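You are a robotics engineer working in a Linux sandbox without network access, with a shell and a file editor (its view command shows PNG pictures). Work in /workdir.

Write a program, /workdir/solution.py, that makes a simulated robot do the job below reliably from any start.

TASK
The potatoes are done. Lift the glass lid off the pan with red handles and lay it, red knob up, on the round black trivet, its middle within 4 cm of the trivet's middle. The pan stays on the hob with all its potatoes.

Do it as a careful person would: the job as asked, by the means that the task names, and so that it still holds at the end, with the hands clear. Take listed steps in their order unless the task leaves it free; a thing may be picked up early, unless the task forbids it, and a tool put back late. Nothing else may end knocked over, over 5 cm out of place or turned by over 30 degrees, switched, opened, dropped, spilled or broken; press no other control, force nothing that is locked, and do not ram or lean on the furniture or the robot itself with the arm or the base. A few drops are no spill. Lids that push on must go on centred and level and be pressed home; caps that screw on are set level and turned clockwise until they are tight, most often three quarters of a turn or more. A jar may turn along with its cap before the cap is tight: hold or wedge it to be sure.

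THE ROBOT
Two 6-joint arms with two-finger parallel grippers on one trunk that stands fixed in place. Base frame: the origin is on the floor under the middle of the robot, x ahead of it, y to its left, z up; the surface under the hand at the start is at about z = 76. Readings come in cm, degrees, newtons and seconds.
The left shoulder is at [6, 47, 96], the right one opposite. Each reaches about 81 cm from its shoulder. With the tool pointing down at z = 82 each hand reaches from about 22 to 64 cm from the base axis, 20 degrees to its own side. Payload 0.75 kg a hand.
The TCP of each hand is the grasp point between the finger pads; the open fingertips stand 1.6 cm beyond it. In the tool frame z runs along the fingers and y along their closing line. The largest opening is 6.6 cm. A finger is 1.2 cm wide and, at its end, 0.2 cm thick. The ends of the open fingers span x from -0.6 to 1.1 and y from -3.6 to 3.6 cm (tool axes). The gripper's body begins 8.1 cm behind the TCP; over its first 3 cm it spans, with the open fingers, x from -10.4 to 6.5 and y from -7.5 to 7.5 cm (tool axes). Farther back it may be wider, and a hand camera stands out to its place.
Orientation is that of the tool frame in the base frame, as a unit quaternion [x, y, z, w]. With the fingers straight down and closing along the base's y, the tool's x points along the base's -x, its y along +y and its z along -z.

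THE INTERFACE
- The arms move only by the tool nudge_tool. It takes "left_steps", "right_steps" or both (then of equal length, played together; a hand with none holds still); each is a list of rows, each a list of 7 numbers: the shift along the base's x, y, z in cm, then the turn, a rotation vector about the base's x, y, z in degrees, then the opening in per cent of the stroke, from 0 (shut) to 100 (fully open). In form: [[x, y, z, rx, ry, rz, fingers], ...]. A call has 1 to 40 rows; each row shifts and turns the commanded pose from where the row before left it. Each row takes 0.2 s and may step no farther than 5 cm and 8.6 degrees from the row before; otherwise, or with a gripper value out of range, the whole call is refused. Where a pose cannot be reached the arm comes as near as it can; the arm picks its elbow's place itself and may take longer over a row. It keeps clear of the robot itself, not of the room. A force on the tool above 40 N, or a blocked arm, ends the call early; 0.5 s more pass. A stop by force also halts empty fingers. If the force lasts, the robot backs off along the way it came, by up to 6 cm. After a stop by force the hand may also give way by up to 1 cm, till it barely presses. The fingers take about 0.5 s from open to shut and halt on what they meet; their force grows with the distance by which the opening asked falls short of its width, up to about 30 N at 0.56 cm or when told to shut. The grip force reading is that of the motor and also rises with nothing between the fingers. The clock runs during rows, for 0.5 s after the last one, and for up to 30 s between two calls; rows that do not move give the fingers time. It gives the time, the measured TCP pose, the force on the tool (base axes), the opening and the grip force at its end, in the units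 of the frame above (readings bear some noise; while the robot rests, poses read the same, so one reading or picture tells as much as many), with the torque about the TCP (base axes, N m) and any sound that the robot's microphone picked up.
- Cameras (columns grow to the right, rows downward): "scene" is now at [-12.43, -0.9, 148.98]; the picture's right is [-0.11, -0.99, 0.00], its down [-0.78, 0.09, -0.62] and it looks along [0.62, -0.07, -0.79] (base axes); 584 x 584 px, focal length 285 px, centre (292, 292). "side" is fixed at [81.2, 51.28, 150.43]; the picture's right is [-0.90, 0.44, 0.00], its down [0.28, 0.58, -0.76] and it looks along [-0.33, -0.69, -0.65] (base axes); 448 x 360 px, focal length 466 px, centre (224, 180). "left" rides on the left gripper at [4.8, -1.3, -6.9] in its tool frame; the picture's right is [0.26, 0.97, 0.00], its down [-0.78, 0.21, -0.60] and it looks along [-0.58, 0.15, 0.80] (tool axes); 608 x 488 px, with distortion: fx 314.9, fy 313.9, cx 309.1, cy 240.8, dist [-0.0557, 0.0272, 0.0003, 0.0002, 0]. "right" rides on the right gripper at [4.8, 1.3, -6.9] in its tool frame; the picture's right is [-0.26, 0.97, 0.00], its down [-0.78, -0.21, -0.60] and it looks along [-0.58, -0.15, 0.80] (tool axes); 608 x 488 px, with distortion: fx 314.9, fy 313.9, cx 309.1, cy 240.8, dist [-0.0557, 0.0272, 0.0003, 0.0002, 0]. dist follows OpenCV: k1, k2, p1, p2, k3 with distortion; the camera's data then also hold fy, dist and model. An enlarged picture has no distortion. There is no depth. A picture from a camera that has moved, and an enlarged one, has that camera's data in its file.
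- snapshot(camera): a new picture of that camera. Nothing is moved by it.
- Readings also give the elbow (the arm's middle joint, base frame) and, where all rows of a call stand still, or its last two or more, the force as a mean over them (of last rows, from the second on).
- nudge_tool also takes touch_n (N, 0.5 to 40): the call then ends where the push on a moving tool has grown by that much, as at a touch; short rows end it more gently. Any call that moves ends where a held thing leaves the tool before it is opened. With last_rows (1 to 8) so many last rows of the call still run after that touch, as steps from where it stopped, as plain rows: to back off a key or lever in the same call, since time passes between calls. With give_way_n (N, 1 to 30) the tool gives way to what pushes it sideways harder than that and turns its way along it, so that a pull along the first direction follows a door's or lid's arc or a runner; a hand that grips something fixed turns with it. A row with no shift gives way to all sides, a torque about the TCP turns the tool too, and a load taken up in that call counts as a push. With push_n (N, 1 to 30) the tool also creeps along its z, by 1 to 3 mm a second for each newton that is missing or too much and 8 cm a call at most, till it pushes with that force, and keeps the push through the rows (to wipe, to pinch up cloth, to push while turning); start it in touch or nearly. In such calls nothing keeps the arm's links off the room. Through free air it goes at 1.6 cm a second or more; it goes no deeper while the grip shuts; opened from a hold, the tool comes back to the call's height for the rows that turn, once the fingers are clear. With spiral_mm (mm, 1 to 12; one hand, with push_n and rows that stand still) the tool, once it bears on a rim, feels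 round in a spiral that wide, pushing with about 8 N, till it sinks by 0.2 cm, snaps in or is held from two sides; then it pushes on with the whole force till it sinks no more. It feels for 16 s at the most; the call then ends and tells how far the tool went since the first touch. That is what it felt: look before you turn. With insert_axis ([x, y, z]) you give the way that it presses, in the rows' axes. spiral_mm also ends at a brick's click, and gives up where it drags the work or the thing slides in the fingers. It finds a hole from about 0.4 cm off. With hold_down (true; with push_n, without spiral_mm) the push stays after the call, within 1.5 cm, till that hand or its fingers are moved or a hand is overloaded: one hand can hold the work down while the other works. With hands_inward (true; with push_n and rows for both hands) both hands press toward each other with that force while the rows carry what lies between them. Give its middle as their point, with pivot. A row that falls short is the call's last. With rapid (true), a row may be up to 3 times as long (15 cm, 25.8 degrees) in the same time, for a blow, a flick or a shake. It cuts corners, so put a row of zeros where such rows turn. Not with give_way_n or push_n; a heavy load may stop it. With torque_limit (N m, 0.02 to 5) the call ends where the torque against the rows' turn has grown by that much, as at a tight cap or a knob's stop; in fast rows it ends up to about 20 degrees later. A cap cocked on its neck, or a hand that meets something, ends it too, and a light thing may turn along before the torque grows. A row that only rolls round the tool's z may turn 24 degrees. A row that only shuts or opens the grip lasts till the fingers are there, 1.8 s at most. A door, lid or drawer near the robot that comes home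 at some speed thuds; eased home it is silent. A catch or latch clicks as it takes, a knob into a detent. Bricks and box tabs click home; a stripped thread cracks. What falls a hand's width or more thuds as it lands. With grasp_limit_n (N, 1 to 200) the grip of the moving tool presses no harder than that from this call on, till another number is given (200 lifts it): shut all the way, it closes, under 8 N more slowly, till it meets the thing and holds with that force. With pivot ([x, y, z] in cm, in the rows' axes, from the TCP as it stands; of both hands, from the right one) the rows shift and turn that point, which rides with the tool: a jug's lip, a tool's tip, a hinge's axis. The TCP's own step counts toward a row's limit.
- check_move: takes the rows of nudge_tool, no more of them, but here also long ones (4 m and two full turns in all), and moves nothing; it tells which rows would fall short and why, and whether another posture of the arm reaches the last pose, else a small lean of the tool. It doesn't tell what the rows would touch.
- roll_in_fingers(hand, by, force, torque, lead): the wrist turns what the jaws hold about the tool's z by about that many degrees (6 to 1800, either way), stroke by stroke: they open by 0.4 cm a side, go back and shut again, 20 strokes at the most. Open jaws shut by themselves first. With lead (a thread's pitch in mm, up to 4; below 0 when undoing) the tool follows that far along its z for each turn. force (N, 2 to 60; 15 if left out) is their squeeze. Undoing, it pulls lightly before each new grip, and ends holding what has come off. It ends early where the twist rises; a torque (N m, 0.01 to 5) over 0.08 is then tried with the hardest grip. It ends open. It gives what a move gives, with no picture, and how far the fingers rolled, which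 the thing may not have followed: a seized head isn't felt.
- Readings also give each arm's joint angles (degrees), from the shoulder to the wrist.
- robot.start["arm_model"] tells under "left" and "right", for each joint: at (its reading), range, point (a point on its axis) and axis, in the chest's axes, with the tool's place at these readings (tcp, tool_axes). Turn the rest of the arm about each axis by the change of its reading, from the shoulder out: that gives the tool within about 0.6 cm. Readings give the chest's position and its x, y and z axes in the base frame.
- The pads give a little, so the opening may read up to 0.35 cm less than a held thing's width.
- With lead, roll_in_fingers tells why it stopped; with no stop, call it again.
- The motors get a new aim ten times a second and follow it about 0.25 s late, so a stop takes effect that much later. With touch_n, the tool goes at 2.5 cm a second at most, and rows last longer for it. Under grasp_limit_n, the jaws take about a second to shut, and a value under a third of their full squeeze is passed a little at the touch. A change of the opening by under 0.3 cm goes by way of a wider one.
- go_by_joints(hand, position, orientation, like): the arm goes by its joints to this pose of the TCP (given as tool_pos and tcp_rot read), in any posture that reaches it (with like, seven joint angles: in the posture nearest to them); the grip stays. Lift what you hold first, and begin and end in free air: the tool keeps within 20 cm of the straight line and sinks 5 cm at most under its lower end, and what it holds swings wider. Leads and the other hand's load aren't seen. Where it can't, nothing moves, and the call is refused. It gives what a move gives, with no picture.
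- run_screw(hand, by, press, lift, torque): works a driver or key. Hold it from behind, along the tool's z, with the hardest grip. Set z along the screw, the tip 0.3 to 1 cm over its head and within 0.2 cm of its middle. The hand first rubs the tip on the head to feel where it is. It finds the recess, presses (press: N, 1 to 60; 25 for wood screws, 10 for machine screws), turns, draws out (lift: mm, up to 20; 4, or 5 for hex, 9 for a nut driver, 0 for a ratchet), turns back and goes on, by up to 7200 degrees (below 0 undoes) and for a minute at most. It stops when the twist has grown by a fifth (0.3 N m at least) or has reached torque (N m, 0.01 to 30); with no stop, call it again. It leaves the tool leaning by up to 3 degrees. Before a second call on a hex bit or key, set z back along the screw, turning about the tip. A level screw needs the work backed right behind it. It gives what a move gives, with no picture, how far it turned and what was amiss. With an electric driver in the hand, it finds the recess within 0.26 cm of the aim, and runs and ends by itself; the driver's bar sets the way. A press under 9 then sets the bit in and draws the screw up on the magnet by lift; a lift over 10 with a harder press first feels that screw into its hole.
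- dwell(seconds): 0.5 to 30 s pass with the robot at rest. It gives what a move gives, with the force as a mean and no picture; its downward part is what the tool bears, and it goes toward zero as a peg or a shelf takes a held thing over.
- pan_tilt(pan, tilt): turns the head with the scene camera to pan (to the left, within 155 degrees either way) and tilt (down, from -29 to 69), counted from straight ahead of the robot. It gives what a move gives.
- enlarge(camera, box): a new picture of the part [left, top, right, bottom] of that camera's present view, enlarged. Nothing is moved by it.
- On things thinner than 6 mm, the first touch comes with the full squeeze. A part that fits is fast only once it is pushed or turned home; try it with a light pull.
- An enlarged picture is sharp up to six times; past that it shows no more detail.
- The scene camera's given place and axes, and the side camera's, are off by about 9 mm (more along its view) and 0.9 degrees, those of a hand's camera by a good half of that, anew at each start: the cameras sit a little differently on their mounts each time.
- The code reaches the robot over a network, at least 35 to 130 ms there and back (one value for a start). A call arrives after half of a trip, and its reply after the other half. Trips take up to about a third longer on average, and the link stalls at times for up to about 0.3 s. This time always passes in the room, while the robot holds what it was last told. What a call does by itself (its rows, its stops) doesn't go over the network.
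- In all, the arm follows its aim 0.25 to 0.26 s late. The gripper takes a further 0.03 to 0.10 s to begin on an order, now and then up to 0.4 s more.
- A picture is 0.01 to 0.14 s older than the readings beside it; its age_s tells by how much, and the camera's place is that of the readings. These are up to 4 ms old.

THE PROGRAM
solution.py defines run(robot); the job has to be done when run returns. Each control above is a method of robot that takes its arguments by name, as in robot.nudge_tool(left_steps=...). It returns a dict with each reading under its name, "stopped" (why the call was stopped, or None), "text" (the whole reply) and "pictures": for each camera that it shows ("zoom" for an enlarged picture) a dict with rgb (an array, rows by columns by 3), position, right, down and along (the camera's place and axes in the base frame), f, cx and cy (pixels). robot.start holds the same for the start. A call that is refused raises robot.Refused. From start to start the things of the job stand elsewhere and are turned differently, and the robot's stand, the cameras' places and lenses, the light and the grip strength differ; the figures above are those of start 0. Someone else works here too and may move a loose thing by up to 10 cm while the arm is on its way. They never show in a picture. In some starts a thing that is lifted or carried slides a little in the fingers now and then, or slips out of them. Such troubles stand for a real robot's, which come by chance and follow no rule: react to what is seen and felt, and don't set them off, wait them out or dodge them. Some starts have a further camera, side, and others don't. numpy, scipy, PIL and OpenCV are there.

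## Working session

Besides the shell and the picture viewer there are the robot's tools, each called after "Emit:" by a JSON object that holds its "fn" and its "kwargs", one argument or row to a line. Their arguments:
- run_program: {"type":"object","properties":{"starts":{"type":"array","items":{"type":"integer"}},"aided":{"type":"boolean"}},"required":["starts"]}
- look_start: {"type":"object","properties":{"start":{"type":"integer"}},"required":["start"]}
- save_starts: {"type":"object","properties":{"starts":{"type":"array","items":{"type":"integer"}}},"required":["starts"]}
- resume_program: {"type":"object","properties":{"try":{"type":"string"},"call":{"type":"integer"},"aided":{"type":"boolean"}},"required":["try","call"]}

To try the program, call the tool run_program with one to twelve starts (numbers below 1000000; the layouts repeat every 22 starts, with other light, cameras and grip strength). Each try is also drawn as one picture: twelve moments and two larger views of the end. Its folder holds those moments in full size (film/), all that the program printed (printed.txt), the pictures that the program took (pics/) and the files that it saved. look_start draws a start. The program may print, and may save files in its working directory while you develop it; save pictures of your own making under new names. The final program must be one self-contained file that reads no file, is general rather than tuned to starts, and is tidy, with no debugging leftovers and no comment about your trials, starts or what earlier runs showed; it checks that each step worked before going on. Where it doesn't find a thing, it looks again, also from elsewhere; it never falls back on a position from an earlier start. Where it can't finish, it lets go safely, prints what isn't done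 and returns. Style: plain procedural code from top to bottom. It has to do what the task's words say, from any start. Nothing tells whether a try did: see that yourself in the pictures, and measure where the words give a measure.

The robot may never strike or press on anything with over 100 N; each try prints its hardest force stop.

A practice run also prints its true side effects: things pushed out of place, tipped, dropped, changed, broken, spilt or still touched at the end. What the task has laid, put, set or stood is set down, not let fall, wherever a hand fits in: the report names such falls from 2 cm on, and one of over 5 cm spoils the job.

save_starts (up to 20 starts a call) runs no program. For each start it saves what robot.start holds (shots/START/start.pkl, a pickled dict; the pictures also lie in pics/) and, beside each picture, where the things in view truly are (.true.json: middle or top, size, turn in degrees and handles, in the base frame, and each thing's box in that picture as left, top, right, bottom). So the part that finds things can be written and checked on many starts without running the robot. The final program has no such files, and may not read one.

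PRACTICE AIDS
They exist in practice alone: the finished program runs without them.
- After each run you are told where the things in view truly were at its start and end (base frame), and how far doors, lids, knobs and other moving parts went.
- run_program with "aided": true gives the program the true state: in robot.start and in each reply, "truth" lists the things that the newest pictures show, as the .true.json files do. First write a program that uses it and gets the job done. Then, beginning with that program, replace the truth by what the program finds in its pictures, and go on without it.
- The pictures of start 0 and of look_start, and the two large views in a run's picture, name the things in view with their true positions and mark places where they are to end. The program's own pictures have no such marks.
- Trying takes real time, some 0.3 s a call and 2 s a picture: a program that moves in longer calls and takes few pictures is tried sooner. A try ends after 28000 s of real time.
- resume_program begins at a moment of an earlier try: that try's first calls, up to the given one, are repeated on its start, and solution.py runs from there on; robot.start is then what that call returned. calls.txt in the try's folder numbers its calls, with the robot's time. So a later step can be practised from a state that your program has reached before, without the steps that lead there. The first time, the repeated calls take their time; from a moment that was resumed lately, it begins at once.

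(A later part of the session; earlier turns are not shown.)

View /workdir/runs/017_start0/film.png

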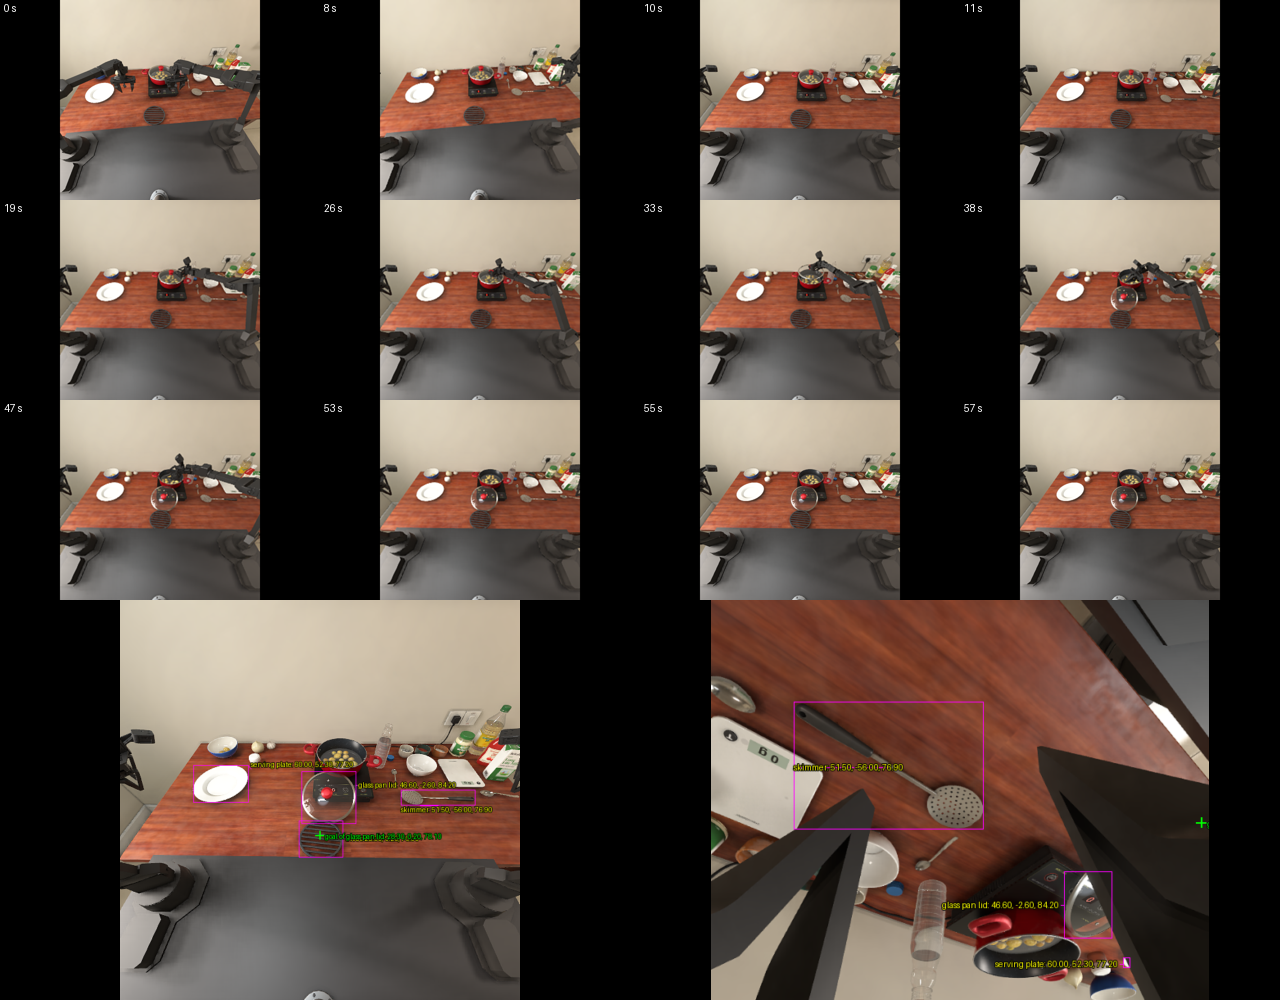

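```bash
cd /workdir; ls; cat mk.sh; cat dbg.py; wc -l main.py; sed -n 1,330p main.py
```

```text
act.py
base.py
co.py
col.py
dbg.py
exp_head.py
exp_head2.py
exp_tail.py
exp_tail2.py
fr.py
geo.py
ik.py
kin.py
m.png
m0.png
m12.png
main.py
main_v1.py
mk.sh
mont.py
pics
runs
see.py
shots
solution.py
start0
t1.py
t2.py
tab.py
tips.py
# development build: the log goes to a file, only the verdict is printed
cat main.py dbg.py > solution.py
cat >> solution.py <<'X'
import builtins
LOG = []
def print(*a):
    LOG.append(" ".join(map(str, a)))
    if LOG[-1].startswith(("Done", "Not")) or "!!" in LOG[-1]: builtins.print(LOG[-1][:8], LOG[-1].split("!!")[-1][:200])
_run = run
def run(robot):
    try: _run(robot)
    finally: open("log.txt", "w").write("\n".join(LOG) + "\n")
X


np.set_printoptions(precision=2, suppress=True, linewidth=250)
def debug(*a): print("     ", *a)
def debug_arm(arm, d):
    n, h = arm["now"], arm["hand"]
    e = [l[:110] for l in n["text"].split("\n") if not l.startswith(("left_", "right_", "left joints", "right joints", "chest", "head", "clock", "stops so"))]
    t = [(*x["centre"], x["tilt"]) for x in n.get("truth", []) if x["name"] in ("glass pan lid",)]
    print(f"{n['clock']:.1f} {h[0]} by", d[:3].round(1), "at", np.round(n[h + "_tool_pos"], 1), "F", round(float(np.linalg.norm(n[h + "_wrist_force"]))), n[h + "_wrist_force"][2], "w", n[h + "_grip_width"], "q", np.round(n[h + "_joint angles"]).astype(int)[[0,1,3,4,5,6]], *t, "!!" if e or n["stopped"] else "", e or n["stopped"] or "")
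662 main.py
"""Lift the glass lid off the pan by its knob and lay it on the trivet. Lengths in cm, base frame."""
import cv2
import numpy as np
from scipy import ndimage
from scipy.interpolate import interp1d
from scipy.optimize import least_squares
from scipy.spatial.transform import Rotation

UP = np.array([0.0, 0.0, 1.0])
TABLE_Z = 76.0

# The things. Heights on the lid count from the middle of the knob's head.
TRIVET_RADIUS = 9.0
TRIVET_RING_Z = TABLE_Z + 1.4
HOB_SIDE_Z = TABLE_Z + 3.5
LID_RADIUS = 12.55
LID_RIM_BELOW_HEAD = 5.6
LID_FOOT_BELOW_HEAD = 6.3
LAID_HEAD_Z = TABLE_Z + LID_FOOT_BELOW_HEAD + 0.3
KNOB_RADIUS = 2.56
KNOB_PROFILE = [(2.05, -2.8), (2.02, -2.5), (1.17, -2.05), (1.15, -1.25), (1.28, -1.0),
                (2.5, -0.32), (2.56, 0.05), (2.37, 0.38), (1.35, 0.8)]

# The robot. Finger points and the grip point are in the tool frame.
SHOULDER = np.array([6.0, 47.0, 96.0])
ARM_LENGTH = 60.6
HAND_LENGTH = 20.0
DECK_EDGE_X = 17.5
DECK_Z = 83.4
FINGER_TIPS = np.array([[0.7, -3.3, 1.6], [0.7, 3.3, 1.6]])
FINGER_ROOTS = np.array([[0.7, -3.8, -1.5], [0.7, 3.8, -1.5]])
GRIP_POINT = np.array([0.15, 0.0, 0.2])
HEAD_TILT = 50
LIFTING_REACH = 63.0
HOLDING_LEAD = 2.5
LIFTING_LEAD = 4.0
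ATTEMPTS = 1


# ---------------------------------------------------------------- camera geometry

def unit(v):
    return v / np.linalg.norm(v, axis=-1, keepdims=True)


def level_distance(a, b):
    return np.linalg.norm((a - b)[..., :2], axis=-1)


def camera_axes(pic):
    return np.array([pic["right"], pic["down"], pic["along"]], float)


def lens(pic):
    matrix = np.array([[pic["f"], 0, pic["cx"]], [0, pic.get("fy", pic["f"]), pic["cy"]], [0, 0, 1]], float)
    return matrix, np.array(pic.get("dist", np.zeros(5)), float)


def project(pic, points):
    local = (points.reshape(-1, 3) - pic["position"]) @ camera_axes(pic).T
    matrix, (k1, k2, _, _, k3) = lens(pic)
    flat = local[:, :2] / np.maximum(local[:, 2:], 1e-3)
    r2 = np.minimum((flat ** 2).sum(1, keepdims=True), 4.0)
    flat = flat * (1 + r2 * (k1 + r2 * (k2 + r2 * k3)))
    return (flat * np.diag(matrix)[:2] + matrix[:2, 2]).reshape(points.shape[:-1] + (2,))


def rays(pic, pixels):
    flat = cv2.undistortPoints(np.asarray(pixels, float).reshape(-1, 1, 2), *lens(pic))[:, 0]
    return unit(np.c_[flat, np.ones(len(flat))] @ camera_axes(pic))


def at_height(pic, point, height):
    """The point at that height which the camera sees in the same direction."""
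    sight = point - pic["position"]
    return pic["position"] + sight * (height - pic["position"][2]) / sight[2]


def colours_at(pic, points):
    """Colours of a 2-D array of points; white where they lie outside the picture."""
    pixels = np.clip(project(pic, points), -9, 9999).astype(np.float32)
    return cv2.remap(pic["rgb"].astype(np.float32), pixels[..., 0], pixels[..., 1], cv2.INTER_LINEAR,
                     borderValue=(255, 255, 255))


def snapshot(robot, camera):
    return robot.snapshot(camera=camera)["pictures"][camera]


def close_up(robot, camera, pic, point, reach):
    """A new, enlarged picture of what lies within reach of the point; pic is the camera's present view."""
    size = np.array(pic["rgb"].shape[1::-1])
    half = np.clip(reach * pic["f"] / np.linalg.norm(point - pic["position"]), 30, size.min() / 2 - 1)
    middle = np.clip(project(pic, point), half, size - 1 - half)
    box = [int(v) for v in np.r_[middle - half, middle + half]]
    return robot.enlarge(camera=camera, box=box)["pictures"]["zoom"]


# ---------------------------------------------------------------- finding the knob

def knob_distance_field(cell=0.025, half=8.0):
    """Signed distance from the knob's surface as a function of radius and height."""
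    section = np.array(KNOB_PROFILE + [(-r, h) for r, h in reversed(KNOB_PROFILE)])
    solid = np.zeros((int(2 * half / cell),) * 2, np.uint8)
    cv2.fillPoly(solid, [np.round((section + half) / cell).astype(np.int32)], 1)
    field = (ndimage.distance_transform_edt(1 - solid) - ndimage.distance_transform_edt(solid)) * cell
    return lambda r, h: ndimage.map_coordinates(field, [(h + half) / cell, (r + half) / cell], order=1, mode="nearest")


KNOB_DISTANCE = knob_distance_field()


def red_outlines(pic):
    r, g, b = cv2.split(cv2.GaussianBlur(pic["rgb"].astype(np.float32), (0, 0), 0.6))
    mask = ((r - 2 * g + b) / (r + 12) > 0.47).astype(np.uint8)
    outlines = cv2.findContours(mask, cv2.RETR_EXTERNAL, cv2.CHAIN_APPROX_NONE)[0]
    return [o[:, 0] for o in outlines if cv2.contourArea(o) > 25]


def rough_head(pic, outline):
    """Where the knob's head would be if this outline were the knob's."""
    edge = rays(pic, outline)
    sight = unit(edge.mean(0))
    distance = 2 * KNOB_RADIUS / np.ptp(edge @ unit(np.cross(sight, UP)))
    return pic["position"] + distance * sight + 0.7 * UP


def fit_knob(pic, outline, guess):
    """Place and tilt the knob's shape so that the rays through the outline graze it."""
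    eye = pic["position"]
    edge = rays(pic, outline[np.linspace(0, len(outline) - 1, 120).astype(int)])
    distance = np.linalg.norm(guess - eye)
    pixel = distance / pic["f"]
    along = np.linspace(-3.6, 3.6, 61)

    def gaps(x):
        axis = unit(np.r_[x[3:], 1.0])
        points = eye - x[:3] + edge[:, None] * ((edge @ (x[:3] - axis - eye))[:, None] + along)[..., None]
        height = points @ axis
        radius = np.sqrt(np.maximum((points ** 2).sum(-1) - height ** 2, 0))
        return KNOB_DISTANCE(radius, height).min(1) + 0.9 * pixel

    x = np.r_[guess, 0.0, 0.0]
    for scale in (0.3, 0.06):
        x = least_squares(lambda v: np.r_[gaps(v), 0.3 * v[3:]], x, loss="cauchy", f_scale=scale,
                          x_scale=[1, 1, 1, 0.3, 0.3], max_nfev=40).x
    plausible = abs(np.linalg.norm(x[:3] - eye) / distance - 1) < 0.3
    match = np.mean(np.abs(gaps(x)) < 0.1 + 0.7 * pixel) if plausible else 0.0
    return {"head": x[:3], "axis": unit(np.r_[x[3:], 1.0]), "match": match}


def knob_near(pic, expected, within, least_match):
    """The best fit of the knob to the red shapes around the expected place, or None."""
    fits = []
    for outline in red_outlines(pic):
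        guess = rough_head(pic, outline)
        if np.linalg.norm(guess - expected) < within + 2:
            fits.append(fit_knob(pic, outline, guess))
        if cv2.pointPolygonTest(outline, tuple(project(pic, expected).tolist()), False) > 0:
            fits.append(fit_knob(pic, outline, expected))
    debug("knob fits", [(f["head"], f["axis"], round(f["match"], 2)) for f in fits])
    fits = [f for f in fits if f["match"] >= least_match and np.linalg.norm(f["head"] - expected) < within]
    return max(fits, key=lambda f: f["match"], default=None)


def find_knob(robot, camera, pic):
    """Enlarge each red shape that has about the knob's size, until one has its outline too."""
    outlines = sorted(red_outlines(pic), key=lambda o: -cv2.contourArea(o) / cv2.arcLength(o, True) ** 2)
    guesses = [rough_head(pic, o) for o in outlines]
    for guess in [g for g in guesses if TABLE_Z - 18 < g[2] < TABLE_Z + 36][:6]:
        knob = knob_near(close_up(robot, camera, pic, guess, 14), guess, 30, 0.8)
        if knob and TABLE_Z < knob["head"][2] < TABLE_Z + 28:
            return dict(knob, eye=pic["position"])
    return None


# ---------------------------------------------------------------- finding the trivet and its surroundings

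def wood_and_iron(colours):
    """How much each colour looks like the table's wood, and like a dark grey thing (0 to 1)."""
    r, g, b = np.moveaxis(colours, -1, 0)
    warmth = (r - b) / (r + 8)
    wood = np.clip((warmth - 0.17) / 0.2, 0, 1) * np.clip((0.8 - g / (r + 1)) / 0.1, 0, 1)
    iron = np.clip((0.37 - warmth) / 0.2, 0, 1) * np.clip((170 - g) / 40, 0, 1)
    return wood, iron


def level_grid(height, cell):
    x, y = np.meshgrid(np.arange(10, 95, cell), np.arange(-80, 80, cell), indexing="ij")
    return np.dstack([x, y, np.full_like(x, height)])


def compass(count):
    angles = np.linspace(0, 2 * np.pi, count, endpoint=False)
    return np.c_[np.cos(angles), np.sin(angles), np.zeros(count)]


def fit_ring(pic, middle, radius, dark):
    """Fit a level circle to a ring's outer edge against the wood; also give the share of it that was seen."""
    ways = compass(180)
    for width in (2.4, 1.2):
        points = middle + ways[:, None] * np.arange(radius - width, radius + width + 0.5, 0.05)[:, None]
        wood, iron = wood_and_iron(colours_at(pic, points))
        step = (ndimage.uniform_filter1d(iron if dark else 1 - wood, 11, axis=1, origin=5)
                + ndimage.uniform_filter1d(wood, 15, axis=1, origin=-7))
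        edge = points[np.arange(len(ways)), step.argmax(1)][step.max(1) > 1.5]
        if len(edge) < 25:
            return middle, 0.0
        fit = least_squares(lambda c: np.linalg.norm(edge[:, :2] - c, axis=1) - radius, middle[:2],
                            loss="cauchy", f_scale=0.2)
        middle = np.r_[fit.x, middle[2]]
    return middle, np.sum(np.abs(fit.fun) < 0.35) / len(ways)


def spot_trivet(pic, cell=0.4):
    """The middle of the best dark ring of the trivet's size with wood around it, or None."""
    grid = level_grid(TRIVET_RING_Z, cell)
    wood, iron = wood_and_iron(colours_at(pic, grid))
    score = np.zeros_like(wood)
    ways = compass(48)[:, :2]
    for way in ways:
        ring = np.roll(iron, np.round(-way * (TRIVET_RADIUS - 0.6) / cell).astype(int), (0, 1))
        around = np.roll(wood, np.round(-way * (TRIVET_RADIUS + 1.0) / cell).astype(int), (0, 1))
        score += np.minimum(ring, around) / len(ways)
    middle, seen = fit_ring(pic, grid[np.unravel_index(score.argmax(), score.shape)], TRIVET_RADIUS, True)
    debug("trivet", middle, round(float(score.max()), 2), round(seen, 2))
    return middle if score.max() > 0.3 and seen > 0.3 else None


def find_trivet(robot, camera, pic):
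    rough = spot_trivet(pic)
    return None if rough is None else spot_trivet(close_up(robot, camera, pic, rough, 20))


def surroundings(pic, pan, trivet, cell=0.4):
    """The two things the lid must pass on its way down: the edge of the robot's deck, and the hob."""
    x, y = np.meshgrid(np.arange(DECK_EDGE_X - 4.5, DECK_EDGE_X + 4.5, 0.1), trivet[1] + np.arange(-18.0, 19.0))
    strip = colours_at(pic, np.dstack([x, y, np.full_like(x, DECK_Z)]))
    unlike_deck = np.linalg.norm(strip - strip[:, :3].mean(1, keepdims=True), axis=2)
    half_way = np.maximum(unlike_deck.max(1, keepdims=True) / 2, 12)
    deck_x = np.median(x[0, np.argmax(unlike_deck > half_way, axis=1)])

    grid = level_grid(HOB_SIDE_Z, cell)
    dark = wood_and_iron(colours_at(pic, grid))[1] > 0.5
    dark &= level_distance(grid, at_height(pic, trivet, HOB_SIDE_Z)) > TRIVET_RADIUS + 1.5
    labels = ndimage.label(ndimage.binary_opening(dark, iterations=2))[0]
    hob = np.isin(labels, labels[level_distance(grid, pan) < 20]) & (labels > 0)
    return {"deck_x": deck_x, "hob": grid[hob & ~ndimage.binary_erosion(hob)]}


def landing_spot(trivet, around, clearance):
    """The place nearest to the trivet's middle at which the wider lid keeps clear of the deck and the hob."""
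    offsets = (compass(24)[:, None] * np.arange(0, 2.71, 0.15)[:, None]).reshape(-1, 3)
    spots = trivet + offsets
    room = spots[:, 0] - around["deck_x"]
    if len(around["hob"]):
        room = np.minimum(room, level_distance(spots[:, None], around["hob"]).min(1))
    best = np.argmax(np.minimum(room - LID_RADIUS, clearance) - 0.3 * np.linalg.norm(offsets, axis=1))
    debug("spot offset", offsets[best], "room", room[best] - LID_RADIUS)
    return spots[best]


# ---------------------------------------------------------------- moving an arm

def reading(arm, name):
    return arm["now"][arm["hand"] + "_" + name]


def position(arm):
    return np.array(reading(arm, "tool_pos"))


def orientation(arm):
    return Rotation.from_quat(reading(arm, "tcp_rot"))


def heading(arm, points):
    """The tool's level direction at these points.

    It is swung inward from the line to the shoulder: the wrist then never passes through its straight,
    singular pose, and stays away from the shoulder where the point is near.
    """
    out = points - arm["shoulder"]
    swing = np.interp(np.hypot(out[..., 0], out[..., 1]), [28, 40, 52, 68, 78], [72, 55, 35, 15, 8])
    angle = np.arctan2(out[..., 1], out[..., 0]) - arm["side"] * np.radians(swing)
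    return Rotation.from_rotvec(angle[..., None] * UP)


def tilted(pitch, roll=0.0):
    """The tool's turn from its heading, with the fingers pointing pitch degrees below the level."""
    return Rotation.from_euler("YZ", [90 + pitch, roll], degrees=True)


def arm_shape(arm, points, rotations):
    """The upper arm's rise above the level and the elbow's bend, in degrees, at these poses of the tool."""
    wrist = points - HAND_LENGTH * rotations.apply(UP) - arm["shoulder"]
    half_bend = np.arccos(np.minimum(np.linalg.norm(wrist, axis=-1) / ARM_LENGTH, 1.0))
    return np.degrees(np.arcsin(unit(wrist)[..., 2]) + half_bend), np.degrees(2 * half_bend)


def play(robot, arm, rows):
    """Run rows of shifts and turns with the present opening; False if they were cut short."""
    for first in range(0, len(rows), 40):
        steps = [[*map(float, row), arm["opening"]] for row in rows[first:first + 40]]
        arm["now"] = robot.nudge_tool(**{arm["hand"] + "_steps": steps})
        debug_arm(arm, np.sum(rows, 0))
        if arm["now"]["stopped"] or arm["hand"] + " hand out of reach" in arm["now"]["text"]:
            return False
    return True


def follow(robot, arm, poses, pace):
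    """Follow poses(share) from share 0 to 1, gently at both ends; pace is in cm a row.

    The elbow is slowed as it straightens, because there its friction reads as a large force on the tool.
    """
    shares = np.linspace(0, 1, 201)
    points, rotations = poses(shares)
    bend = arm_shape(arm, points, rotations)[1]
    effort = np.max([np.linalg.norm(np.diff(points, axis=0), axis=1) / pace,
                     np.degrees((rotations[1:] * rotations[:-1].inv()).magnitude()) / min(3.5 * pace, 5.5),
                     np.abs(np.diff(bend)) / np.maximum(bend[1:] / 22, 1.0)], axis=0)
    effort = np.r_[0, np.cumsum(effort + 1e-6)]
    time = np.linspace(0, 1, int(1.2 * effort[-1]) + 3)
    eased = time - 0.5 * np.sin(2 * np.pi * time) / (2 * np.pi)
    points, rotations = poses(np.interp(eased * effort[-1], effort, shares))
    turns = (rotations[1:] * rotations[:-1].inv()).as_rotvec(degrees=True)
    return play(robot, arm, np.c_[np.diff(points, axis=0), turns])
```

```bash
cd /workdir; sed -n '330,800p' main.py
```

```text
def move(robot, arm, goal, pace=3.0):
    """Go straight to the goal, ending in the arm's tilt."""
    start = position(arm)
    tilt = heading(arm, start).inv() * orientation(arm)
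    turn = (arm["tilt"] * tilt.inv()).as_rotvec()

    def poses(shares):
        points = start + shares[:, None] * (goal - start)
        return points, heading(arm, points) * Rotation.from_rotvec(shares[:, None] * turn) * tilt

    return follow(robot, arm, poses, pace)


def settle(robot, arm, goal, tolerance, pace):
    """Move, and make up for what the soft joints fall short."""
    for _ in range(4):
        if not move(robot, arm, goal, pace):
            return False
        if np.linalg.norm(position(arm) - goal) < tolerance:
            break
    return True


def set_fingers(robot, arm, opening):
    arm["opening"] = opening
    play(robot, arm, np.zeros((4, 6)))


def posture(arm):
    """The arm's bearing, the upper arm's rise, the elbow's bend and the hand's swing, in degrees."""
    fingers = orientation(arm).apply(UP)
    wrist = position(arm) - HAND_LENGTH * fingers - arm["shoulder"]
    bearing, pointing = np.degrees(np.arctan2([wrist[1], fingers[1]], [wrist[0], fingers[0]]))
    upper, bend = arm_shape(arm, position(arm), orientation(arm))
    return np.array([bearing, upper, bend, (pointing - bearing + 180) % 360 - 180])


def commanded_poses(arm, postures):
    """The tool's poses for rows of a posture and a lead: the degrees by which the soft shoulder trails."""
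    bearing, upper, bend, swing, lead = np.radians(postures).T
    plane = Rotation.from_euler("ZY", np.c_[bearing, -lead])
    rotations = plane * Rotation.from_rotvec(swing[:, None] * UP) * arm["tilt"]
    rise, reach = upper - bend / 2, ARM_LENGTH * np.cos(bend / 2)
    wrist = plane.apply(np.c_[reach * np.cos(rise), 0 * rise, reach * np.sin(rise)])
    return arm["shoulder"] + wrist + HAND_LENGTH * rotations.apply(UP), rotations


def brace(robot, arm):
    """Command the present posture anew, with the shoulder set to hold the lid's weight."""
    arm["posture"] = np.r_[posture(arm), HOLDING_LEAD]
    points, rotations = commanded_poses(arm, arm["posture"][None])
    arm["now"] = robot.go_by_joints(hand=arm["hand"], position=points[0].tolist(),
                                    orientation=rotations[0].as_quat().tolist(), like=reading(arm, "joint angles"))
    debug_arm(arm, np.zeros(3))
    return not arm["now"]["stopped"]


def change_posture(robot, arm, changes, pace):
    """Make these changes to the braced posture, one after the other."""
    postures = arm["posture"] + np.cumsum(np.r_[np.zeros((1, 5)), changes], axis=0)
    arm["posture"] = postures[-1]
    path = interp1d(np.linspace(0, 1, len(postures)), postures, axis=0)
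    done = follow(robot, arm, lambda shares: commanded_poses(arm, path(np.clip(shares, 0, 1))), pace)
    debug("posture", posture(arm), "off", arm["posture"][:4] - posture(arm))
    return done


def park(robot, arm):
    """Take the hand up and to its own side, out of the head camera's view."""
    arm["tilt"] = tilted(90)
    goal = np.array([32.0, 58.0 * arm["side"], TABLE_Z + 30])
    return any(move(robot, arm, goal, 3.5) for _ in range(2))


# ---------------------------------------------------------------- the hand's camera

def camera_shift(arm, pic):
    """How far the hand's camera sits off its given place (camera axes), judged by the open fingertips."""
    brightness = cv2.GaussianBlur(pic["rgb"].max(2).astype(np.float32), (0, 0), 0.7)
    tips = position(arm) + orientation(arm).apply(FINGER_TIPS)
    roots = position(arm) + orientation(arm).apply(FINGER_ROOTS)
    seen = []
    for tip, root in zip(project(pic, tips), project(pic, roots)):
        left, top = np.round(tip - 70).astype(int)
        patch = brightness[top:top + 140, left:left + 140]
        labels = ndimage.label(ndimage.binary_opening(patch < 0.72 * np.percentile(patch, 80)))[0]
        rooted = labels[-1][labels[-1] > 0]
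        if not len(rooted):
            return None
        finger = np.argwhere(labels == np.bincount(rooted).argmax())[:, ::-1] + [left, top]
        way = unit(tip - root)
        seen.append(finger[np.argsort(finger @ way)[-3:]].mean(0) + 1.5 * way)
    fit = least_squares(lambda shift: (project(pic, tips - shift) - seen).ravel(), np.zeros(3))
    debug("calibration", np.array(seen).ravel(), orientation(arm).inv().apply(fit.x), fit.fun)
    if np.abs(fit.fun).max() > 4 or np.linalg.norm(fit.x) > 2.2:
        return None
    return camera_axes(pic) @ fit.x


def knob_from_hand(robot, arm, expected, within):
    pic = snapshot(robot, arm["hand"])
    pic = dict(pic, position=pic["position"] + arm["camera_shift"] @ camera_axes(pic))
    knob = knob_near(pic, expected, within, 0.55)
    if knob:
        knob["in_tool"] = orientation(arm).inv().apply(knob["head"] - position(arm))
        debug("in tool", knob["in_tool"], orientation(arm).inv().apply(knob["axis"]))
    return knob


def held_knob(robot, arm):
    """The knob as the hand's camera sees it, if the fingers hold it; else None."""
    if not 3.6 < reading(arm, "grip_width") < 5.6:
        return None
    return knob_from_hand(robot, arm, position(arm) + orientation(arm).apply(GRIP_POINT), 2.5)


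# ---------------------------------------------------------------- the steps of the job

def views(robot, arms):
    """Ever more pictures to search in: straight ahead, to both sides, from the side camera, from the hands."""
    for pan in (0, 35, -35):
        robot.pan_tilt(pan=pan, tilt=HEAD_TILT)
        yield "scene", snapshot(robot, "scene")
    if "side" in robot.start["pictures"]:
        yield "side", snapshot(robot, "side")
    for hand, arm in arms.items():
        arm["tilt"] = tilted(75)
        move(robot, arm, np.array([30.0, 22.0 * arm["side"], TABLE_Z + 42]))
        yield hand, snapshot(robot, hand)


def survey(robot, arms):
    """Find the knob and the trivet; end with the hands parked and the head looking ahead."""
    knob = trivet = None
    for count, (camera, pic) in enumerate(views(robot, arms)):
        if knob is None:
            knob = find_knob(robot, camera, pic)
        if trivet is None:
            trivet = find_trivet(robot, camera, pic)
        if camera in arms:
            park(robot, arms[camera])
        if knob is not None and trivet is not None:
            break
    if count:
        robot.pan_tilt(pan=0, tilt=HEAD_TILT)
    return knob, trivet


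def lid_is_laid(knob, trivet):
    head = at_height({"position": knob["eye"]}, knob["head"], LAID_HEAD_Z)
    debug("laid?", knob["head"], head - trivet, knob["axis"])
    return (abs(knob["head"][2] - LAID_HEAD_Z) < 3.5 and knob["axis"][2] > np.cos(np.radians(11))
            and level_distance(head, trivet) < 3.5)


def grip_pitch(arm, head):
    """Far away, as flat as keeps the hand's camera above the lid, for the most reach."""
    return 20 if level_distance(head, arm["shoulder"]) > LIFTING_REACH - 2 else 35


def grip_knob(robot, arm, head):
    """Bring the fingers round the knob's head, steering by the hand's camera, and shut them."""
    hand = arm["hand"]
    lookout = head - 14 * heading(arm, head).apply([1, 0, 0])
    lookout[2] = max(head[2] + 7, TABLE_Z + 26)
    for pitch in (20, 12, 28):
        arm["tilt"] = tilted(pitch)
        if not move(robot, arm, lookout):
            return None
        if arm["camera_shift"] is None:
            arm["camera_shift"] = camera_shift(arm, snapshot(robot, hand))
        if arm["camera_shift"] is not None:
            break
    else:
        return None
    if lookout[2] - head[2] > 10:
        arm["tilt"] = tilted(45)
        if not move(robot, arm, lookout - (lookout[2] - head[2] - 10) * UP):
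            return None

    knob = knob_from_hand(robot, arm, head, 13)
    for gap in (8.0, 4.5, 2.0, 0.0):
        if knob is None:
            return None
        if np.linalg.norm(knob["head"] - head) > 2.5 and gap < 8:
            return None
        head = knob["head"]
        if gap > 4:
            pitch = grip_pitch(arm, head)
            axis = (heading(arm, head) * tilted(pitch)).inv().apply(knob["axis"])
            arm["tilt"] = tilted(pitch, np.clip(np.degrees(np.arctan2(-axis[1], -axis[0])), -15, 15))
        rotation = heading(arm, head) * arm["tilt"]
        goal = head - rotation.apply(GRIP_POINT + gap * UP) + 0.12 * gap * UP
        debug("pitch", pitch, "stretch", arm_shape(arm, goal, rotation))
        if not move(robot, arm, goal, 1.0):
            return None
        knob = knob_from_hand(robot, arm, head, 13)
    if knob is None or np.any(np.abs(knob["in_tool"] - GRIP_POINT) > [0.55, 0.6, 0.8]):
        return None
    set_fingers(robot, arm, 0)
    return held_knob(robot, arm)


def draw_in(robot, arm, floor):
    """Bring the lid in from beyond the reach at which the shoulder can lift it, no lower than floor.

    The elbow alone lifts it, and the hand swings back with it to shorten the lever. Then shoulder and elbow
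    take turns: near full stretch their frictions together would read as more than the force limit.
    """
    _, _, bend, swing = posture(arm)
    if not change_posture(robot, arm, [[0, 0, -min(12, max(bend - 5, 0)), 0, 0]], 0.6) or not held_knob(robot, arm):
        return False
    if not change_posture(robot, arm, [[0, 0, 0, -115 * arm["side"] - swing, 0]], 1.3) or not held_knob(robot, arm):
        return False
    for _ in range(4):
        _, upper, bend, _ = posture(arm)
        sink = max(position(arm)[2] - floor, 0) / (ARM_LENGTH / 2)
        fore = np.degrees(np.arcsin(np.sin(np.radians(upper - bend)) - sink))
        if not change_posture(robot, arm, [[0, 0, upper - fore - bend, 0, 0]], 1.2):
            return False
        if posture(arm)[2] > 56:
            return True
        lead = LIFTING_LEAD - HOLDING_LEAD
        if not change_posture(robot, arm, [[0, 0, -1, 0, lead], [0, 10, -4, 0, 0], [0, 0, -1, 0, -lead]], 1.5):
            return False
        if not held_knob(robot, arm):
            return False
    return False


def carry(robot, arm, spot):
    """Lift the lid clear of what it lies on and bring it over the spot; give the knob if it is still held."""
    start = position(arm)
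    hover_z = DECK_Z + LID_FOOT_BELOW_HEAD + 3.0
    if not brace(robot, arm):
        return None
    if level_distance(start, arm["shoulder"]) > LIFTING_REACH:
        height = max(start[2] + 1.0, hover_z)
        lifted = draw_in(robot, arm, height)
    else:
        height = max(start[2] + 5.0, hover_z)
        lifted = settle(robot, arm, np.r_[start[:2], height], 1.2, 0.8)
    if not lifted or not held_knob(robot, arm) or not move(robot, arm, np.r_[spot[:2], height], 1.6):
        return None
    settle(robot, arm, np.r_[spot[:2], hover_z], 0.8, 1.5)
    return held_knob(robot, arm)


def aim(robot, arm, knob, trivet, around, clearance):
    """Line the hovering lid up with the trivet, both seen in one picture. Give the tool's place, or None."""
    scene = snapshot(robot, "scene")
    for _ in range(4):
        pic = close_up(robot, "scene", scene, (trivet + knob["head"]) / 2, 27)
        rim_read = knob["head"] - LID_RIM_BELOW_HEAD * knob["axis"]
        rim, seen = fit_ring(pic, rim_read, LID_RADIUS, False)
        debug("rim", rim, rim - rim_read, seen)
        found = spot_trivet(pic)
        if found is None:
            return None
        trivet = found
        shift = (landing_spot(trivet, around, clearance) - (rim if seen > 0.2 else rim_read)) * [1, 1, 0]
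        goal = position(arm) + shift
        debug("shift", shift)
        if np.linalg.norm(shift) < 0.5:
            break
        settle(robot, arm, goal, 0.3, 1.0)
        knob = held_knob(robot, arm)
        if knob is None:
            return None
    return goal


def lower(robot, arm, goal, head_z):
    """Lower the lid over the goal till it bears, about where its head is at head_z, and ease the push."""
    knob = held_knob(robot, arm)
    rest = head_z + (position(arm)[2] - knob["head"][2] if knob else 0.0)
    shortfall, moving = 0.0, False
    for _ in range(24):
        before = position(arm)
        step = 1.2 if before[2] > rest + 2.6 else 0.6
        sideways = np.clip(0.7 * (goal - before)[:2], -0.5, 0.5) if shortfall < 0.3 else [0, 0]
        if not play(robot, arm, [[*np.r_[sideways, -step] / 2, 0, 0, 0]] * 2):
            break
        sunk = before[2] - position(arm)[2]
        moving = moving or sunk > 0.6 * step
        shortfall = max(shortfall + step - sunk - 0.1, 0.0) if moving else 0.0
        debug("lower", round(position(arm)[2] - rest, 2), "sunk", round(sunk, 2), "short", round(shortfall, 2))
        if shortfall > 0.8 or position(arm)[2] < rest - 1.2:
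            break
    play(robot, arm, [[0, 0, shortfall / 2, 0, 0, 0]] * 2)
    return position(arm)[2] - rest


def let_go(robot, arm):
    """Open the fingers, leave the knob upward and park."""
    set_fingers(robot, arm, 100)
    move(robot, arm, position(arm) + 7 * UP, 0.8)
    back = position(arm) - 5 * heading(arm, position(arm)).apply([1, 0, 0])
    move(robot, arm, np.r_[back[:2], max(back[2] + 2, TABLE_Z + 24)], 2.0)
    park(robot, arm)


def run(robot):
    arms = {hand: {"hand": hand, "side": side, "shoulder": SHOULDER * [1, side, 1], "now": robot.start,
                   "opening": 100, "camera_shift": None} for hand, side in (("left", 1), ("right", -1))}
    for arm in arms.values():
        park(robot, arm)
    around = None
    for attempt in range(ATTEMPTS + 1):
        knob, trivet = survey(robot, arms)
        if knob is None or trivet is None:
            print("Not done: the", "lid" if knob is None else "trivet", "was not found.")
            return
        if lid_is_laid(knob, trivet):
            print("Done: the lid lies on the trivet.")
            return
        if attempt == ATTEMPTS:
            break
        if around is None:
            around = surroundings(snapshot(robot, "scene"), knob["head"], trivet)
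            debug("deck", around["deck_x"], "hob", level_distance(around["hob"], trivet).min() if len(around["hob"]) else None)
        arm = arms[min(arms, key=lambda h: level_distance(np.array([knob["head"], trivet]), arms[h]["shoulder"]).max())]
        knob = grip_knob(robot, arm, knob["head"])
        if knob:
            knob = carry(robot, arm, landing_spot(trivet, around, 1.1))
        if knob:
            goal = aim(robot, arm, knob, trivet, around, 1.1)
            if goal is not None:
                lower(robot, arm, goal, LAID_HEAD_Z)
                held_knob(robot, arm)
        let_go(robot, arm)
    print("Not done: the lid does not lie on the trivet.")
```

```bash
cd /workdir; ls runs; ls runs/017_start0 runs/017_start0/pics runs/017_start0/film; grep -v "knob fits" runs/017_start0/log.txt | sed -n '/spot offset/,$p' | cut -c1-330; cat runs/017_start0/calls.txt | cut -c1-200
```

```text
003_start0
004_start0
005_start0
006_start0
006_start1
006_start2
006_start3
006_start4
006_start5
006_start6
006_start7
007_start0
008_start0
009_start0
010_start0
010_start4
011_start0
012_start0
012_start4
013_start0
014_start0
015_start0
016_start0
017_start0
017_start4
runs/017_start0:
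calls.txt
film
film.png
log.txt
pics
printed.txt
solution.py

runs/017_start0/film:
00_0s.png
01_8s.png
02_10s.png
03_11s.png
04_19s.png
05_26s.png
06_33s.png
07_38s.png
08_47s.png
09_53s.png
10_55s.png
11_57s.png

runs/017_start0/pics:
000_left.json
000_left.png
000_right.json
000_right.png
000_scene.json
000_scene.png
000_side.json
000_side.png
005_scene.json
005_scene.png
006_zoom.json
006_zoom.png
007_zoom.json
007_zoom.png
008_scene.json
008_scene.png
010_right.json
010_right.png
011_right.json
011_right.png
014_right.json
014_right.png
016_right.json
016_right.png
018_right.json
018_right.png
021_right.json
021_right.png
023_right.json
023_right.png
027_right.json
027_right.png
037_scene.json
037_scene.png
038_zoom.json
038_zoom.png
039_zoom.json
039_zoom.png
040_zoom.json
040_zoom.png
      spot offset [2.1 0.  0. ] room 1.169400388495248
29.2 r by [0. 0. 0.] at [ 70.2 -10.   96.2] F 9 -5.9 w 4.8 q [ 26  50  55  66  14 -67] (69.7, -9.6, 93.0, 0)  
32.6 r by [0.6 0.3 6.3] at [ 71.   -9.7 101.2] F 19 -8.7 w 4.8 q [ 26  50  44  36  22 -36] (70.5, -9.5, 98.1, 1)  
      posture [26.49 29.09 33.17 13.62] off [ 0.02  0.08 -1.23  0.07]
      in tool [ 0.1  -0.   -0.02] [-0.91  0.02 -0.42]
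38.4 r by [-29.   -0.3  -1.1] at [ 48.3  -5.  101.9] F 22 -3.9 w 0.0 q [ 26  50  44  69  89 -89] (46.6, -2.6, 84.2, 26) !! ['stopped in row 24 (right hand): the held thing left the tool; the commanded pose is now the measured one']
      posture [26.5  29.04 32.34 90.48] off [ 0.02  0.13 -0.4  24.19]
40.6 r by [0. 0. 0.] at [ 48.3  -5.  101.9] F 2 0.2 w 6.57 q [ 26  50  44  69  89 -89] (46.6, -2.6, 84.2, 26)  
47.1 r by [0. 0. 7.] at [ 48.9  -4.7 107.8] F 21 0.0 w 6.57 q [ 34  18  86  72  34 -80] (46.6, -2.6, 84.2, 26)  
48.7 r by [-1.8 -4.7  2. ] at [ 47.1  -9.2 110.2] F 18 -0.3 w 6.57 q [ 29  11  93  76  42 -85] (46.6, -2.6, 84.2, 26)  
53.5 r by [-15.1 -48.8  -4.2] at [ 31.5 -58.1 107.8] F 9 -6.6 w 6.57 q [-25 -15 103   2  92 -75] (46.6, -2.6, 84.2, 26)  
      trivet [27.43 -0.31 77.4 ] 0.75 0.7
      trivet [27.37 -0.4  77.4 ] 0.77 0.75
      laid? [43.94 -3.   87.13] [20.67 -2.81  5.2 ] [-0.4   0.15  0.91]
Not done: the lid does not lie on the trivet.
1 4.2 s nudge_tool
2 8.4 s nudge_tool
3 9.5 s pan_tilt
4 9.6 s snapshot
5 9.7 s enlarge
6 10.6 s enlarge
7 10.7 s snapshot
8 15.3 s nudge_tool
9 15.4 s snapshot
10 15.5 s snapshot
11 19.1 s nudge_tool
12 19.2 s snapshot
13 21.2 s nudge_tool
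14 21.3 s snapshot
15 23.4 s nudge_tool
16 23.5 s snapshot
17 25.8 s nudge_tool
18 25.9 s snapshot
19 27.9 s nudge_tool
20 27.9 s snapshot
21 29.2 s go_by_joints
22 32.6 s nudge_tool
23 32.7 s snapshot
24 38.4 s nudge_tool
25 40.6 s nudge_tool
26 47.1 s nudge_tool
27 48.7 s nudge_tool
28 53.5 s nudge_tool
29 54.5 s pan_tilt
30 54.6 s snapshot
31 54.7 s enlarge
32 55.5 s enlarge
33 56.4 s enlarge
```

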